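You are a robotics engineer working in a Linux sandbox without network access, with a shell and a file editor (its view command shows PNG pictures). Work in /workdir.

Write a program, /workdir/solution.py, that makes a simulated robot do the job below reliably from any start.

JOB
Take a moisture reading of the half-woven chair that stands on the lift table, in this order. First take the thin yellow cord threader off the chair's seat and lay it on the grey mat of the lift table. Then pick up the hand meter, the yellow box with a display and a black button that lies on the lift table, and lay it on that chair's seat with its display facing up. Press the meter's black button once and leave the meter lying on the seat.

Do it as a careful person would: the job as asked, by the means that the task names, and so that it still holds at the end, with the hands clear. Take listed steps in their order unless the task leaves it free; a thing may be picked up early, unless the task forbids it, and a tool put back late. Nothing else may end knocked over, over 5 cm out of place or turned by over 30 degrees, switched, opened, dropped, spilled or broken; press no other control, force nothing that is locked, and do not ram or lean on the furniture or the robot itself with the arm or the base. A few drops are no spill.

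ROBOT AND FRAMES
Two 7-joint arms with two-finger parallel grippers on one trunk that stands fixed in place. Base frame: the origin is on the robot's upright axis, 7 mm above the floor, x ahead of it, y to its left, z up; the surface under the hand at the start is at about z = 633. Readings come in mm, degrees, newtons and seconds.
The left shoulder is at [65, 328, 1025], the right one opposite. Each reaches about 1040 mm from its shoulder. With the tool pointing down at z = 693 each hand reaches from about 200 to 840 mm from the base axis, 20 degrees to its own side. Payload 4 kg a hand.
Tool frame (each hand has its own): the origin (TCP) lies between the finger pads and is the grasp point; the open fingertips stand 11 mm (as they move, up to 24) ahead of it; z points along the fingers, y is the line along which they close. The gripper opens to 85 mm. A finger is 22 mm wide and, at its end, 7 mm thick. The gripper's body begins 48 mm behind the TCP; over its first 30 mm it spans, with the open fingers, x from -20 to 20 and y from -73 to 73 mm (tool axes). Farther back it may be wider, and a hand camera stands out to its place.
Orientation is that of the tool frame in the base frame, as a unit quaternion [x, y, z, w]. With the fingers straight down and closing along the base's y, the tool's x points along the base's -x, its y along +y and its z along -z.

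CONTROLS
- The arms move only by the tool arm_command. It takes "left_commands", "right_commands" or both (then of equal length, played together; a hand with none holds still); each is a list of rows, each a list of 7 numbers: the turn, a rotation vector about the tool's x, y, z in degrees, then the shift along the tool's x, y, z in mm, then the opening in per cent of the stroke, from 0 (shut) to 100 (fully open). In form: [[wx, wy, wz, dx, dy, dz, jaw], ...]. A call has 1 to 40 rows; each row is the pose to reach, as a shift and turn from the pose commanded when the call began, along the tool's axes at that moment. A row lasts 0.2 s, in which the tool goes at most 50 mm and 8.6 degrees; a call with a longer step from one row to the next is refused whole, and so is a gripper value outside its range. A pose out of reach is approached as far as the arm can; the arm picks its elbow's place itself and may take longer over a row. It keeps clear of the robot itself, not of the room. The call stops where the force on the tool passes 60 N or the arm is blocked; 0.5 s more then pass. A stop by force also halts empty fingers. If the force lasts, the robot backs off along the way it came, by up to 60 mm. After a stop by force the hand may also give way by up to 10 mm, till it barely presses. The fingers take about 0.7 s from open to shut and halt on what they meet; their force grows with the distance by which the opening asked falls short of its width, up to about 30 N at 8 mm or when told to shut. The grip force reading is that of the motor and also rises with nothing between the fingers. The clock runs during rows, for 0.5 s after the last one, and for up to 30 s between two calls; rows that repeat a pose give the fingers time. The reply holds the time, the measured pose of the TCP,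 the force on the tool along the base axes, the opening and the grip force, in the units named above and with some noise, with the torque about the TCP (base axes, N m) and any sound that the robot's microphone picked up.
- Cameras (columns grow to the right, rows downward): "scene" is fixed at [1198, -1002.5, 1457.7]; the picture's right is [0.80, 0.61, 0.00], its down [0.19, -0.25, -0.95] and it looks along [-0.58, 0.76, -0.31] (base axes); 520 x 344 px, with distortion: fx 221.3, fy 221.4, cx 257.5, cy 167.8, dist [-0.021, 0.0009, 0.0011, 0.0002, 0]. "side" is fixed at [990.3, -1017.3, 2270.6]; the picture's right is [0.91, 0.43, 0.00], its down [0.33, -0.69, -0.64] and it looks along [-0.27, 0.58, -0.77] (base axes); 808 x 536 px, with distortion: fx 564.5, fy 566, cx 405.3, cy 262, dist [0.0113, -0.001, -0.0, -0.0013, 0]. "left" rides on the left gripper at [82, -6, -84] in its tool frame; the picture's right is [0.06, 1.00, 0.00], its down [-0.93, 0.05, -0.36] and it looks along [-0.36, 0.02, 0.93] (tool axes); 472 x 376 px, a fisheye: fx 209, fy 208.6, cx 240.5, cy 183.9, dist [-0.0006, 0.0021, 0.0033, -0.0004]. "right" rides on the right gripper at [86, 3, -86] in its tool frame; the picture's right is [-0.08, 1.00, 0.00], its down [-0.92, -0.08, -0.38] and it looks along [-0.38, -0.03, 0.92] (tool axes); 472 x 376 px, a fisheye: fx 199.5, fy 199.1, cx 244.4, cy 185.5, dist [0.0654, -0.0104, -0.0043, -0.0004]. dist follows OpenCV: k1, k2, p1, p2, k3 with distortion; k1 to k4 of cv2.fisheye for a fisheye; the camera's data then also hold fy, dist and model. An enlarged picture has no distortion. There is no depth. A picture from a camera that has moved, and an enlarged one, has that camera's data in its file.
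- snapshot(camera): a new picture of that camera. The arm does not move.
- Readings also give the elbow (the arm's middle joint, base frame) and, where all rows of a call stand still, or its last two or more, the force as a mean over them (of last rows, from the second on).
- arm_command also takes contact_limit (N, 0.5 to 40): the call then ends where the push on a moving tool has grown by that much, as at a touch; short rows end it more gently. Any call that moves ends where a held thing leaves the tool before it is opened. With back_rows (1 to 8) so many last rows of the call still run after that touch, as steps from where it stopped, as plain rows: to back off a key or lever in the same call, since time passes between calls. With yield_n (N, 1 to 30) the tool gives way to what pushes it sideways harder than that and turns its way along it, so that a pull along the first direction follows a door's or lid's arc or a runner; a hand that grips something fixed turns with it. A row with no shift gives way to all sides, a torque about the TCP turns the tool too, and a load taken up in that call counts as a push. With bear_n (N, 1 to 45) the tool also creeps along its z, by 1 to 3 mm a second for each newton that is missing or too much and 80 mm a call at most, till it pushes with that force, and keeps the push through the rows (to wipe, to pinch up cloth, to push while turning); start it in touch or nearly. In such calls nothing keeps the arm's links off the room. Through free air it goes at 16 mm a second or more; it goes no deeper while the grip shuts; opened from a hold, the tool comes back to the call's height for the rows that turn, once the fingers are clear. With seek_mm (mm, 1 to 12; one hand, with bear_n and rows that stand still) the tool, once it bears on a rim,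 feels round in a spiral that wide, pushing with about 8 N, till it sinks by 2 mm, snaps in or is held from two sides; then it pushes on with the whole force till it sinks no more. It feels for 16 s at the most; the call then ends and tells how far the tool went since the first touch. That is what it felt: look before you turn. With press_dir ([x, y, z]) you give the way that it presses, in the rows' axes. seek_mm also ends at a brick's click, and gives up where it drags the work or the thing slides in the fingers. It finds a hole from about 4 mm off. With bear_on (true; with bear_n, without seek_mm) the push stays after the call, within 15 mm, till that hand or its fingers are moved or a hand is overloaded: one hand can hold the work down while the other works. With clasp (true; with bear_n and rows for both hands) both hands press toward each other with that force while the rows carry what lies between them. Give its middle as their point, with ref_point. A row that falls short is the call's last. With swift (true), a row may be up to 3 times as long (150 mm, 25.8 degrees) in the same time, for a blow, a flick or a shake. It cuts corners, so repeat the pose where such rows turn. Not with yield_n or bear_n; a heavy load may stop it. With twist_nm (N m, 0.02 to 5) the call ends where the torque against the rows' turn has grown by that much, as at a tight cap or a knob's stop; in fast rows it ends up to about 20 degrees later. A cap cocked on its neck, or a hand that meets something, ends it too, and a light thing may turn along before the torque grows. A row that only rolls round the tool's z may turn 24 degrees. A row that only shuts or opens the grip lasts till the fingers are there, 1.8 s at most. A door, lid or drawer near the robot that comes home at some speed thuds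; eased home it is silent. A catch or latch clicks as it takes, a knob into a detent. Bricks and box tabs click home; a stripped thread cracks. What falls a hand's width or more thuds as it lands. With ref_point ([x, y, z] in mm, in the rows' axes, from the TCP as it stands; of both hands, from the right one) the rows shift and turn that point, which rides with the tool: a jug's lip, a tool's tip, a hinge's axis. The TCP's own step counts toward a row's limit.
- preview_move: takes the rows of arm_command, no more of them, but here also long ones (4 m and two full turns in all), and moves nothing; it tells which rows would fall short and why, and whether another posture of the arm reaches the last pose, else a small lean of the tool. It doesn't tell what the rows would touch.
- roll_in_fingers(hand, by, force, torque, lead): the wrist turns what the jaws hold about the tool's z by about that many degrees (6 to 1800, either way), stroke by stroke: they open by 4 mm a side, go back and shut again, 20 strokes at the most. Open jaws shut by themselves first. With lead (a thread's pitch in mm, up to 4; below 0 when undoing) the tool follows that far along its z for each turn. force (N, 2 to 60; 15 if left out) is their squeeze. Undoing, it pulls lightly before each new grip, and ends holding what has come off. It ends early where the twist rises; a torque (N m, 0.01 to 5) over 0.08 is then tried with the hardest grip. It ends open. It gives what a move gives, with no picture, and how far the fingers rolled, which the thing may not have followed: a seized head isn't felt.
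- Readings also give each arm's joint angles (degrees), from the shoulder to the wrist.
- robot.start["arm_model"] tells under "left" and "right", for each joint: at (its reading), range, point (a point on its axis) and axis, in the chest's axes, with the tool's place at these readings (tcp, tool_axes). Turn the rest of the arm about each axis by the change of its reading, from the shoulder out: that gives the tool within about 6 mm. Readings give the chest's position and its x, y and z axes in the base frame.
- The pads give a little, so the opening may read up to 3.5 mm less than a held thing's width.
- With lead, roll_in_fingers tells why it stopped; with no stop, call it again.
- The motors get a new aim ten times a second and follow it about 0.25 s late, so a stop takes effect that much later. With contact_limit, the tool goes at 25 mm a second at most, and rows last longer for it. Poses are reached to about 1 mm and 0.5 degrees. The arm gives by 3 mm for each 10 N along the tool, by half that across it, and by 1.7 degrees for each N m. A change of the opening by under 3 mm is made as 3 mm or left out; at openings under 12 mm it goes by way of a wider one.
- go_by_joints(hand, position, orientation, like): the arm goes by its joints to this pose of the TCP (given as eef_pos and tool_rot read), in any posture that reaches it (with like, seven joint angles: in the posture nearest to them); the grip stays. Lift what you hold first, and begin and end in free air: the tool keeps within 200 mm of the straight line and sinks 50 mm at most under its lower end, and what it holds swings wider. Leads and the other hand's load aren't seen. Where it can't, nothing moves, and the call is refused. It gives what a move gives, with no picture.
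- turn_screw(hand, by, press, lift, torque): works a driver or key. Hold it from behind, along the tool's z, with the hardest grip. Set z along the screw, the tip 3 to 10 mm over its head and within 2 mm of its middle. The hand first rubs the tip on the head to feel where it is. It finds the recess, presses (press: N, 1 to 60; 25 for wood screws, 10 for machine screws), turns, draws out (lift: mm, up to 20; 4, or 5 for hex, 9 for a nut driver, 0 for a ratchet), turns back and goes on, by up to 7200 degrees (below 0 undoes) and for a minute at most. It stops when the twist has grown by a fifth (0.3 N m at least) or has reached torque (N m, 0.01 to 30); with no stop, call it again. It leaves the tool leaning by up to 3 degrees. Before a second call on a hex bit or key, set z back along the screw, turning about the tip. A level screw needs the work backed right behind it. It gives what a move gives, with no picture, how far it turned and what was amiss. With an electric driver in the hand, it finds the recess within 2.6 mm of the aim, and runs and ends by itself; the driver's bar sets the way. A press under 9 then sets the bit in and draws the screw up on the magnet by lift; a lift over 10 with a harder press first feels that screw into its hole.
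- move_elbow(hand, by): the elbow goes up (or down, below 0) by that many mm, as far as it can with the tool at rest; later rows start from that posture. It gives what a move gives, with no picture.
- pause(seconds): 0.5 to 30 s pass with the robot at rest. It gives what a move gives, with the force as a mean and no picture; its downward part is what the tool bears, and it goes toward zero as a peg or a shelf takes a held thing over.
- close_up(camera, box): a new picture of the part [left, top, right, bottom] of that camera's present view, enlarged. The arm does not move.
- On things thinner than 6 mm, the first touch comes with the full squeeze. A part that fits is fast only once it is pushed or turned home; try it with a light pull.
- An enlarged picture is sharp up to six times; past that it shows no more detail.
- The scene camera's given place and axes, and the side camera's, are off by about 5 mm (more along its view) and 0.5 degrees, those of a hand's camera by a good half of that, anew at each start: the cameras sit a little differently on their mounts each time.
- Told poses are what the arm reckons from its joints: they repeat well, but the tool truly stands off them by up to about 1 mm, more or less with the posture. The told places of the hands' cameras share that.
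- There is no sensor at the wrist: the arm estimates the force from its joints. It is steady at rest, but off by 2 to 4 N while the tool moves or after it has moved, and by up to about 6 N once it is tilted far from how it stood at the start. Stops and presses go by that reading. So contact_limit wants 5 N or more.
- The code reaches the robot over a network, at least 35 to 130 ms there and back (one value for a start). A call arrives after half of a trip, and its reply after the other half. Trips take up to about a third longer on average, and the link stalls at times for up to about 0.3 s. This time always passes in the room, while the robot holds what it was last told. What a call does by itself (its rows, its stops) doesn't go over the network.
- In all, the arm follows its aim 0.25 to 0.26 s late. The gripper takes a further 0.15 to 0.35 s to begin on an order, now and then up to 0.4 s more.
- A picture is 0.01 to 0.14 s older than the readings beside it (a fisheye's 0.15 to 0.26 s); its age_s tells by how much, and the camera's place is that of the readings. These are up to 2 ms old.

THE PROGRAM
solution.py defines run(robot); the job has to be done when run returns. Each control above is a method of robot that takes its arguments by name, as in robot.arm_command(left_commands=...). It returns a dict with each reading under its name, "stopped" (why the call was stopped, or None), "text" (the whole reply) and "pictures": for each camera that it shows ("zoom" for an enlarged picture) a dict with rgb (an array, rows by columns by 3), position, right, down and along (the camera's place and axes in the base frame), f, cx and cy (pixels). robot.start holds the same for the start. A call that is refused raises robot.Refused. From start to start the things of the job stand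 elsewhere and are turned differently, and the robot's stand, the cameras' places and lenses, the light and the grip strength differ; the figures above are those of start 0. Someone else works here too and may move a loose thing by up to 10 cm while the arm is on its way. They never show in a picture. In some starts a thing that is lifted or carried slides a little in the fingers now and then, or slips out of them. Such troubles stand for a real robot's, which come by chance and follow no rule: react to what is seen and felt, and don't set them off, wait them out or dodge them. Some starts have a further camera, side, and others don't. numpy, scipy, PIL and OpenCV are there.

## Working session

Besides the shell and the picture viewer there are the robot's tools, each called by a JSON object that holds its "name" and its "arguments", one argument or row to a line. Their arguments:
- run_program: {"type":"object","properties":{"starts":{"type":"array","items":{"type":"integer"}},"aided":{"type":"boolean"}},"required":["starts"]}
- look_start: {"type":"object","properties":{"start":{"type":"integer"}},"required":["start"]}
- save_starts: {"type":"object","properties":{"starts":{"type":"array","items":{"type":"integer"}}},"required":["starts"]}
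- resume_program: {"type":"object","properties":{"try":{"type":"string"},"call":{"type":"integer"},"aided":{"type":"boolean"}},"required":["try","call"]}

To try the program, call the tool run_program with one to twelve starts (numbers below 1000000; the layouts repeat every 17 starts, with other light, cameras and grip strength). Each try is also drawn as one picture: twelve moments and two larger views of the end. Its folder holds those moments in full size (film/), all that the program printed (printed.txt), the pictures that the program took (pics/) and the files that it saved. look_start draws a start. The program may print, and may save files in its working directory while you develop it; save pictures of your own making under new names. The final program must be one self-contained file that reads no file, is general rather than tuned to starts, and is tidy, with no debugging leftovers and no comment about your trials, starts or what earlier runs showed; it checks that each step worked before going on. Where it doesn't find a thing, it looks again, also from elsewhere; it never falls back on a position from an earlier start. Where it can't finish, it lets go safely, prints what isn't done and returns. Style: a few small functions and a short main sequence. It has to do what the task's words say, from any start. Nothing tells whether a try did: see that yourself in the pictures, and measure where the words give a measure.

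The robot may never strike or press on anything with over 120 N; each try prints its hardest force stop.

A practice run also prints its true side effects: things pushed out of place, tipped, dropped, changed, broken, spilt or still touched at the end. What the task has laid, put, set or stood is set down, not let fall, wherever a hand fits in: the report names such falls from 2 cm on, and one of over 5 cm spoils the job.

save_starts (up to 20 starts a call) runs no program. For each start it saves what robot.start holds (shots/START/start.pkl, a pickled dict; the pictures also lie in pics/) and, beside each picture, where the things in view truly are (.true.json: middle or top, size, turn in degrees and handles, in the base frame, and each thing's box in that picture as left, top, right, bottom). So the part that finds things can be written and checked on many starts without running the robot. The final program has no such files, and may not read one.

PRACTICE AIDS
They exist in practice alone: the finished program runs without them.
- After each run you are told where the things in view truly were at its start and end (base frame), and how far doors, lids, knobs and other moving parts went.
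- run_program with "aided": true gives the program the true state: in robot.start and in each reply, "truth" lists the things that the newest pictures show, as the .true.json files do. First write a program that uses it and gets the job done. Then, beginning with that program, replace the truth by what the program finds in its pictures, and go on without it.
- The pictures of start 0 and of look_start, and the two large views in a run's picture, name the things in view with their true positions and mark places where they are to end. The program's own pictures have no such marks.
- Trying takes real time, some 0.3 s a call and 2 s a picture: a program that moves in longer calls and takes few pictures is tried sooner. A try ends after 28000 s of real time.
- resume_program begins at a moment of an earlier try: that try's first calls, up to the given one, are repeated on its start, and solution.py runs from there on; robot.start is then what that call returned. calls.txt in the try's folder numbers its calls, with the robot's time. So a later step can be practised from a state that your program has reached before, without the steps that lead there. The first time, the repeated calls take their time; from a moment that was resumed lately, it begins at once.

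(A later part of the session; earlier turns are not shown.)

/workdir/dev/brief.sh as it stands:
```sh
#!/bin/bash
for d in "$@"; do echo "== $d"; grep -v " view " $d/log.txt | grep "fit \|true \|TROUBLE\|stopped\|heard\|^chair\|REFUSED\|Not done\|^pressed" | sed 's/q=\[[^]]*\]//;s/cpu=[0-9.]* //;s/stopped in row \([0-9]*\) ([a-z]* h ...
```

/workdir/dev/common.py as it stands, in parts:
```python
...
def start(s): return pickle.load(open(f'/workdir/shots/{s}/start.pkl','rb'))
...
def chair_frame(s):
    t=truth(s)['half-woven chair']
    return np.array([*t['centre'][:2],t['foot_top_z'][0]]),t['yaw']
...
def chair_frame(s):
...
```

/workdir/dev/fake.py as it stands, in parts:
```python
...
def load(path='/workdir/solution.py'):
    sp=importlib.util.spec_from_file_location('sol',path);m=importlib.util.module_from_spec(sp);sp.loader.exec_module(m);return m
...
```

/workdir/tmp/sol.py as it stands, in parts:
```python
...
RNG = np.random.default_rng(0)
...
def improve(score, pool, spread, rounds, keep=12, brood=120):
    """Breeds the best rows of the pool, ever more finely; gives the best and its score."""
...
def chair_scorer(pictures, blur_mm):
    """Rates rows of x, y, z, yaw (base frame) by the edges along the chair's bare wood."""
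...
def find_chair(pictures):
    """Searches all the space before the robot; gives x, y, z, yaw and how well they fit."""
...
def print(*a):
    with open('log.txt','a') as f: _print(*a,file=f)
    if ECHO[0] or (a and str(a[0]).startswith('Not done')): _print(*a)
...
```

```bash
cd /workdir/runs && grep -a "fit .* zoom" 01[01]*/log.txt | sed 's/  */ /g' | python3 -c "
import sys,re
for l in sys.stdin:
    b=re.findall(r'\[([^\]]*)\]',l)
    p=[int(x) for x in b[1].split()]; e=[float(x) for x in b[2].split()] if len(b)>2 else [0,0]
    true=abs(e[0])+abs(e[1])<30
    if (true and min(p[0],p[-1])<56) or (not true and min(p[0],p[-1])>20): print(true,l.strip().replace('/log.txt: fit',''))
"
```

```text
False 010_start10 meter zoom [204.8 -2.3 13. 61.9] 0.96 [45 0 39] err [-178.3 -122.9 0.2 -39.6]
True 010_start11 cord threader zoom [-69. 103.5 500. -3.3] 0.90 [84 44] err [-2.8 -4.3 -1.9 -0.8]
True 010_start13 meter zoom [337.3 137.9 13. 154.8] 0.95 [37 -4 70] err [ -18.7 7.8 0.7 -179.7]
False 010_start9 meter zoom [230.2 -47.3 13. 92.9] 1.08 [23 13 24] err [-127.7 -170.9 1.1 -165.6]
True 011_start26 cord threader zoom [-98.9 120.3 446. 10. ] 1.07 [50 78] err [ 0.7 5.1 -1.9 -1.3]
True 011_start26 cord threader zoom [-89.9 117. 446. 11.1] 1.01 [31 82] err [ 9.8 1.9 -1.9 -0.3]
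True 011_start26 cord threader zoom [-92.2 116.5 446. 10.8] 1.01 [36 80] err [ 7.5 1.4 -1.9 -0.6]
False 011_start26 cord threader zoom [-21.5 310.2 6. 11.1] 1.07 [38 51] err [ 78.2 195.1 -441.9 -0.2]
True 011_start26 cord threader zoom [-96.9 117.1 446. 10.3] 1.02 [44 82] err [ 2.8 2. -1.9 -1. ]
True 011_start26 cord threader zoom [-94.9 115.9 446. 11. ] 0.99 [54 78] err [ 4.8 0.7 -1.9 -0.3]
True 011_start26 cord threader zoom [-92.5 116.9 446. 10.8] 1.03 [54 77] err [ 7.2 1.8 -1.9 -0.5]
True 011_start4 cord threader zoom [-93.3 117.6 446. 10.1] 1.03 [55 80] err [ 1.8 -0.7 -2. -0.4]
```

```bash
cd /workdir/runs/010_start9 && grep -a -v " view " log.txt | sed 's/q=\[[^]]*\]//;s/cpu=[0-9.]* //;s/  */ /g' | cut -c1-150 | sed -n '28,42p;92,125p'; ls pics/*zoom.png | tr '\n' ' '
```

```text
 fit cord threader zoom [-95.1 117.5 446. -0.7] 0.98 [75 75] err [ 2.7 -0.9 -0.9 -1.2]
34 t=51.5 go_by p=[-60.3 82.3 529.4] z=[-56. 54. -63.] gap=50.0 F=[ 2.4 -1.8 0.4] 1.0 
 fit cord threader zoom [-90.7 117.5 446. -0.9] 0.96 [69 79] err [ 7. -0.8 -0.9 -1.5]
37 t=53.2 arm_c p=[-80.4 106.4 489. ] z=[-55. 55. -62.] gap=50.0 F=[ 0.8 -0.1 0.1] 
 fit cord threader zoom [-93.7 117.2 446. -0.4] 0.97 [77 73] err [ 4. -1.2 -0.9 -1. ]
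40 t=57.2 arm_c p=[-82.8 105.4 468.4] z=[-55. 55. -63.] gap=50.0 F=[-1.3 -1.8 2.3] stopped in row 15 (right hand): the force on the tool changed by as
41 t=58.0 arm_c p=[-83. 105.9 469.5] z=[-55. 55. -63.] gap=50.0 F=[ 0.6 -1.1 0.1] 
42 t=59.6 arm_c p=[-83.4 105.5 470.7] z=[-55. 55. -62.] gap=24.5 F=[1.7 0.3 1.4] 
 true cord threader [-103.4 120.2 445.9] in hand [-2.5 -4.8 34.7]
43 t=60.6 arm_c p=[-82.9 105.8 488.1] z=[-55. 55. -63.] gap=24.5 F=[ 2.2 -1.4 -1.3] 
44 t=61.8 arm_c p=[-60.5 82.6 528.6] z=[-55. 55. -63.] gap=24.5 F=[ 0.8 -1.3 -1.1] 
 fit cord threader zoom [-78.9 96.1 503.8 -21.6] 0.99 [80 71] err [ 1.8 -1.5 -0.1 -1.2]
47 t=65.4 go_by p=[124.9 -61.8 613.1] z=[-16. 78. -60.] gap=23.9 F=[ 2.1 -2.1 0.2] 9.0 
48 t=67.8 go_by p=[298.1 -50.9 684. ] z=[ 27. 69. -67.] gap=23.9 F=[ 1.5 -1.1 -0.4] 3.0 
REFUSED go_by_joints it found no way there; nothing moved
pressed to [-0.1 -0.2 -3.3]
107 t=152.5 arm_c p=[115.4 -11.3 525.5] z=[-33. 9. -94.] gap=0.0 F=[ 0.6 1.4 -0.3] 
108 t=154.1 arm_c p=[130. -13.8 584.7] z=[-33. 9. -94.] gap=0.0 F=[ 0.4 -0.9 -1.6] 
109 t=156.1 arm_c p=[130. -13.8 584.5] z=[-33. 9. -94.] gap=78.8 F=[ 0.4 -1.3 -1.3] 
 fit meter zoom [106.8 -11.8 453. 180.1] 1.01 [80 69 75] err [ 3.7 -1.8 2.1 -0.5]
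pressed: click False likeness 0.9862596
chair [ 675.3 -200.8 643.1] -131.6 ([677.0, -200.0], 642.0, -131.0)
pics/021_zoom.png pics/027_zoom.png pics/031_zoom.png pics/040_zoom.png pics/044_zoom.png pics/047_zoom.png pics/055_zoom.png pics/063_zoom.png pics/076_zoom.png pics/079_zoom.png pics/085_zoom.png pics/089_zoom.png pics/095_zoom.png pics/098_zoom.png pics/105_zoom.png pics/118_zoom.png pics/120_zoom.png pics/124_zoom.png pics/134_zoom.png 
```

```bash
cd /workdir/runs && grep -a -l "left the tool" */log.txt; for d in 010_start9 011_start9; do echo == $d; W=130 ../dev/brief.sh $d | grep -v "^ fit" ; done
```

```text
010_start9/log.txt
011_start16/log.txt
== 010_start9
== 010_start9
12 t=26.1 arm_c p=[108. -11.3 461.2] z=[-34. 0. -94.] gap=0.0 F=[0.4 0.6 0.6] touch
26 t=42.5 arm_c p=[-82. 107.1 467.7] z=[-72. 45. -52.] gap=49.7 F=[-0.2 -0.7 -1.1] touch
29 t=46.2 arm_c p=[-81.6 107.5 485.8] z=[-72. 45. -52.] gap=0.0 F=[-0.1 1.2 -1.8] stopped in row 2 (right hand): the held thing le
TROUBLE move_threader the thr is not in the fingers
40 t=57.2 arm_c p=[-82.8 105.4 468.4] z=[-55. 55. -63.] gap=50.0 F=[-1.3 -1.8 2.3] touch
 true thr [-103.4 120.2 445.9] in hand [-2.5 -4.8 34.7]
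REFUSED go_by_joints it found no way there; nothing moved
TROUBLE move_threader it found no way there; nothing moved
56 t=90.3 arm_c p=[248.9 -48.3 32.9] z=[-13. -72. -69.] gap=23.2 F=[ 0.2 -0.3 1.2] touch
 true meter [103.7 -10.7 471.9] in hand [ 2.9 -0.4 27.4]
91 t=136.0 arm_c p=[115. -10. 484.2] z=[-35. 0. -94.] gap=50.0 F=[ 0.5 0.1 -2.4] touch
 true meter [103.7 -10.7 453.9] in hand [-0. -0.8 32.3]
 true meter [103.1 -10. 450.9] in hand [-0.4 -0.1 35.4]
pressed to [-0.1 -0.2 -3.3]
pressed: click False likeness 0.9862596
chair [ 675.3 -200.8 643.1] -131.6 ([677.0, -200.0], 642.0, -131.0)
== 011_start9
== 011_start9
12 t=27.1 arm_c p=[107.9 -10.6 461.1] z=[-34. -0. -94.] gap=0.0 F=[ 2.7 -0.6 0.1] touch
26 t=43.4 arm_c p=[-85.3 108.7 467.3] z=[-73. 43. -54.] gap=49.7 F=[ 1.6 -0.8 -0.5] touch
30 t=48.8 arm_c p=[-85.3 108.3 465.8] z=[-73. 43. -53.] gap=33.1 F=[ 2.3 -0.8 0. ] touch
45 t=70.9 arm_c p=[255.9 -64.7 27.9] z=[-67. -46. -58.] gap=23.9 F=[ 1.9 -0.2 0.3] touch
80 t=120.6 arm_c p=[115.1 -9.6 469.7] z=[-35. 0. -94.] gap=50.0 F=[ 0.3 0.1 -1.1] touch
pressed to 14 [-0.9 -0.9 -4.3] [ 0.6 -0.1 12.7]
96 t=137.1 arm_c p=[116. -11.9 496.1] z=[-33. 10. -94.] gap=0.0 F=[-0.2 -0.9 22. ] heard: click
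pressed to 22 [-0.6 -0.9 -6.2] [-0.2 -0.9 22. ]
pressed: click True likeness 0.93663627
chair [ 674.8 -201.7 643.2] -131.6 ([677.0, -200.0], 642.0, -131.0)
```

```bash
cd /workdir/runs && ls 010_start9/film 011_start16/film; grep -a "^8[0-9] \|^9[0-2] \|true meter" 010_start9/log.txt | sed 's/q=\[[^]]*\]//;s/cpu=[0-9.]* //;s/  */ /g' | cut -c1-120
```

```text
010_start9/film:
00_0s.png
01_13s.png
02_26s.png
03_39s.png
04_52s.png
05_65s.png
06_86s.png
07_99s.png
08_113s.png
09_127s.png
10_144s.png
11_157s.png

011_start16/film:
00_0s.png
01_13s.png
02_29s.png
03_40s.png
04_51s.png
05_70s.png
06_84s.png
07_103s.png
08_116s.png
09_130s.png
10_153s.png
11_164s.png
81 t=118.8 arm_c p=[361.3 135.1 29.8] z=[ -8. -33. -94.] gap=78.8 F=[ 1.4 -1. 0.1] 
82 t=120.9 arm_c p=[361.3 135.1 30.3] z=[ -8. -33. -94.] gap=50.0 F=[ 0.3 -1.1 -0.2] 
83 t=122.2 arm_c p=[361.7 135.2 58.1] z=[ -8. -33. -94.] gap=50.0 F=[ 1.7 -0.4 -2.3] 
84 t=123.4 arm_c p=[365.4 148.4 113.3] z=[ -7. -34. -94.] gap=50.0 F=[ 0.7 -1.1 -2.1] 
87 t=127.2 go_by p=[381.8 104.7 313. ] z=[-19. -36. -91.] gap=50.0 F=[ 0.3 -0.6 -2.5] 1.0 
88 t=129.8 go_by p=[299.9 27.2 545. ] z=[-30. -11. -95.] gap=50.0 F=[ 1.8 0.5 -1.4] 1.0 
89 t=131.9 go_by p=[131.5 -9.3 551.5] z=[-34. -0. -94.] gap=50.0 F=[ 0.8 0.2 -3.3] 1.0 
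90 t=133.5 arm_c p=[115.8 -10.1 496.7] z=[-34. -0. -94.] gap=50.0 F=[-0.4 0.3 -3.1] 
 true meter [103.7 -10.7 471.9] in hand [ 2.9 -0.4 27.4]
91 t=136.0 arm_c p=[115. -10. 484.2] z=[-35. 0. -94.] gap=50.0 F=[ 0.5 0.1 -2.4] stopped in row 10 (right hand): the for
 true meter [103.7 -10.7 453.9] in hand [-0. -0.8 32.3]
92 t=137.4 arm_c p=[115. -10. 484.2] z=[-35. 0. -94.] gap=66.4 F=[ 0.5 0.1 -1.4] 
 true meter [103.1 -10. 450.9] in hand [-0.4 -0.1 35.4]
```

```bash
cd /workdir/dev && cp -r parts parts_v2 && cat common.py | head -40 && cat > t14.py <<'E'
import fake,pickle,numpy as np,common as cm,time,cv2
S=fake.load('/workdir/tmp/sol.py')
for s in (0,3,5,14,16,26,31,37,44):
    st=pickle.load(open(f'/workdir/shots/{s}/start.pkl','rb'));P=st['pictures']
    t=time.process_time();r,f=S.find_chair(P.values());t=time.process_time()-t
    o,yaw=cm.chair_frame(s)
    Q=[dict(p,rgb=p['rgb'][::-1,::-1].copy()) for p in P.values()]
    sc=S.chair_scorer(P.values(),3)
    wrong=[round(float(S.improve(sc,(r+[0,0,0,a])[None]+S.RNG.normal(size=(300,4))*[30,30,3,3],[5,5,5,1],10)[1]),3) for a in (90,180,270)]
    print(s,len(P),(r-np.r_[o,yaw]).round(1),round(f,3),'flipped',round(S.find_chair(Q)[1],3),wrong,round(t,1))
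E
python3 t14.py
```

```text
import json,pickle,glob,numpy as np,cv2
def truth(s):
    out={}
    for f in glob.glob(f'/workdir/shots/{s}/pics/*.true.json'):
        for t in json.load(open(f))['things']: out[t['name']]=t
    return out
def start(s): return pickle.load(open(f'/workdir/shots/{s}/start.pkl','rb'))
def rz(a):
    a=np.radians(a);c,s=np.cos(a),np.sin(a);return np.array([[c,-s,0],[s,c,0],[0,0,1.]])
def chair_frame(s):
    t=truth(s)['half-woven chair']
    return np.array([*t['centre'][:2],t['foot_top_z'][0]]),t['yaw']
def project(pic,P):
    P=np.asarray(P,float)-np.array(pic['position'])
    x,y,z=P@np.array(pic['right']),P@np.array(pic['down']),P@np.array(pic['along'])
    d=pic.get('dist');m=pic.get('model')
    if m=='fisheye':
        r=np.hypot(x,y)+1e-9;th=np.arctan2(r,z);t2=th*th
        k=th*(1+t2*(d[0]+t2*(d[1]+t2*(d[2]+t2*d[3]))))/r
        u,v=x*k,y*k
    else:
        z=np.maximum(z,1e-3);u,v=x/z,y/z
        if d is not None:
            r2=u*u+v*v;k=1+r2*(d[0]+r2*(d[1]+r2*d[4]))
            u,v=u*k+2*d[2]*u*v+d[3]*(r2+2*u*u),v*k+d[2]*(r2+2*v*v)+2*d[3]*u*v
    return np.stack([pic['cx']+pic['f']*u,pic['cy']+pic.get('fy',pic['f'])*v],-1)
def ray(pic,uv):
    uv=np.asarray(uv,float)
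    u=(uv[...,0]-pic['cx'])/pic['f'];v=(uv[...,1]-pic['cy'])/pic.get('fy',pic['f'])
    d=pic.get('dist');m=pic.get('model')
    if m=='fisheye':
        rd=np.hypot(u,v)+1e-12;th=rd.copy()
        for _ in range(20):
            t2=th*th;th=rd/(1+t2*(d[0]+t2*(d[1]+t2*(d[2]+t2*d[3]))))
        x,y,z=np.sin(th)*u/rd,np.sin(th)*v/rd,np.cos(th)
    else:
        x,y=u,v
        if d is not None:
            for _ in range(20):
                r2=x*x+y*y;k=1+r2*(d[0]+r2*(d[1]+r2*d[4]))
0 4 [ -6.9   1.3   4.6 360.5] 0.589 flipped 0.182 [0.229, 0.261, 0.255] 4.1
3 4 [  0.3  -4.3  -2.8 358.8] 0.491 flipped 0.167 [0.257, 0.267, 0.285] 4.0
5 4 [ -2.   -6.1   6.2 359.8] 0.637 flipped 0.19 [0.337, 0.293, 0.362] 4.2
14 4 [ -1.    2.3   3.1 359.7] 0.515 flipped 0.19 [0.277, 0.168, 0.325] 4.0
16 4 [ -3.1  -4.6   1.2 360.3] 0.64 flipped 0.19 [0.333, 0.326, 0.392] 4.6
26 4 [  4.2  -1.9   5.  359.5] 0.616 flipped 0.205 [0.295, 0.291, 0.33] 4.1
31 4 [  1.5  -1.5  -7.4 360. ] 0.588 flipped 0.205 [0.248, 0.226, 0.352] 4.1
37 4 [  9.5  -2.9  -2.5 360. ] 0.603 flipped 0.229 [0.243, 0.231, 0.316] 4.1
44 4 [ -7.1  -2.2  -6.3 360.2] 0.522 flipped 0.16 [0.242, 0.221, 0.305] 4.1
```

```bash
cd /workdir/dev && cat > t14.py <<'E'
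import fake,pickle,numpy as np,common as cm,os,sys
S=fake.load('/workdir/tmp/sol.py')
for s in sorted(int(x) for x in os.listdir('/workdir/shots'))[int(sys.argv[1])::2]:
    P=cm.start(s)['pictures'];o,yaw=cm.chair_frame(s)
    r,f=S.find_chair([p for k,p in P.items() if k!='side'])
    e=r-np.r_[o,yaw];e[3]=(e[3]+180)%360-180
    print(s,len(P),round(f,2),round(abs(e[:3]).max()),round(abs(e[3]),1))
E
export OMP_NUM_THREADS=1; (python3 t14.py 0 > /workdir/tmp/a.txt & python3 t14.py 1 > /workdir/tmp/b.txt; wait); cat /workdir/tmp/a.txt /workdir/tmp/b.txt | sort -k3 -n | head -8;  cat /workdir/tmp/a.txt /workdir/tmp/b.txt | sort -k4 -n | tail -4; cat /workdir/tmp/a.txt /workdir/tmp/b.txt | awk '$2==3' | wc -l
```

```text
6 4 0.41 6 0.5
3 4 0.47 6 0.4
71 4 0.47 3 0.8
15 4 0.48 21 1.1
41 4 0.48 8 0.7
23 4 0.5 16 1.1
14 4 0.51 6 0.2
46 4 0.51 4 0.7
23 4 0.5 16 1.1
34 4 0.53 16 1.7
20 4 0.56 17 0.3
15 4 0.48 21 1.1
0
```

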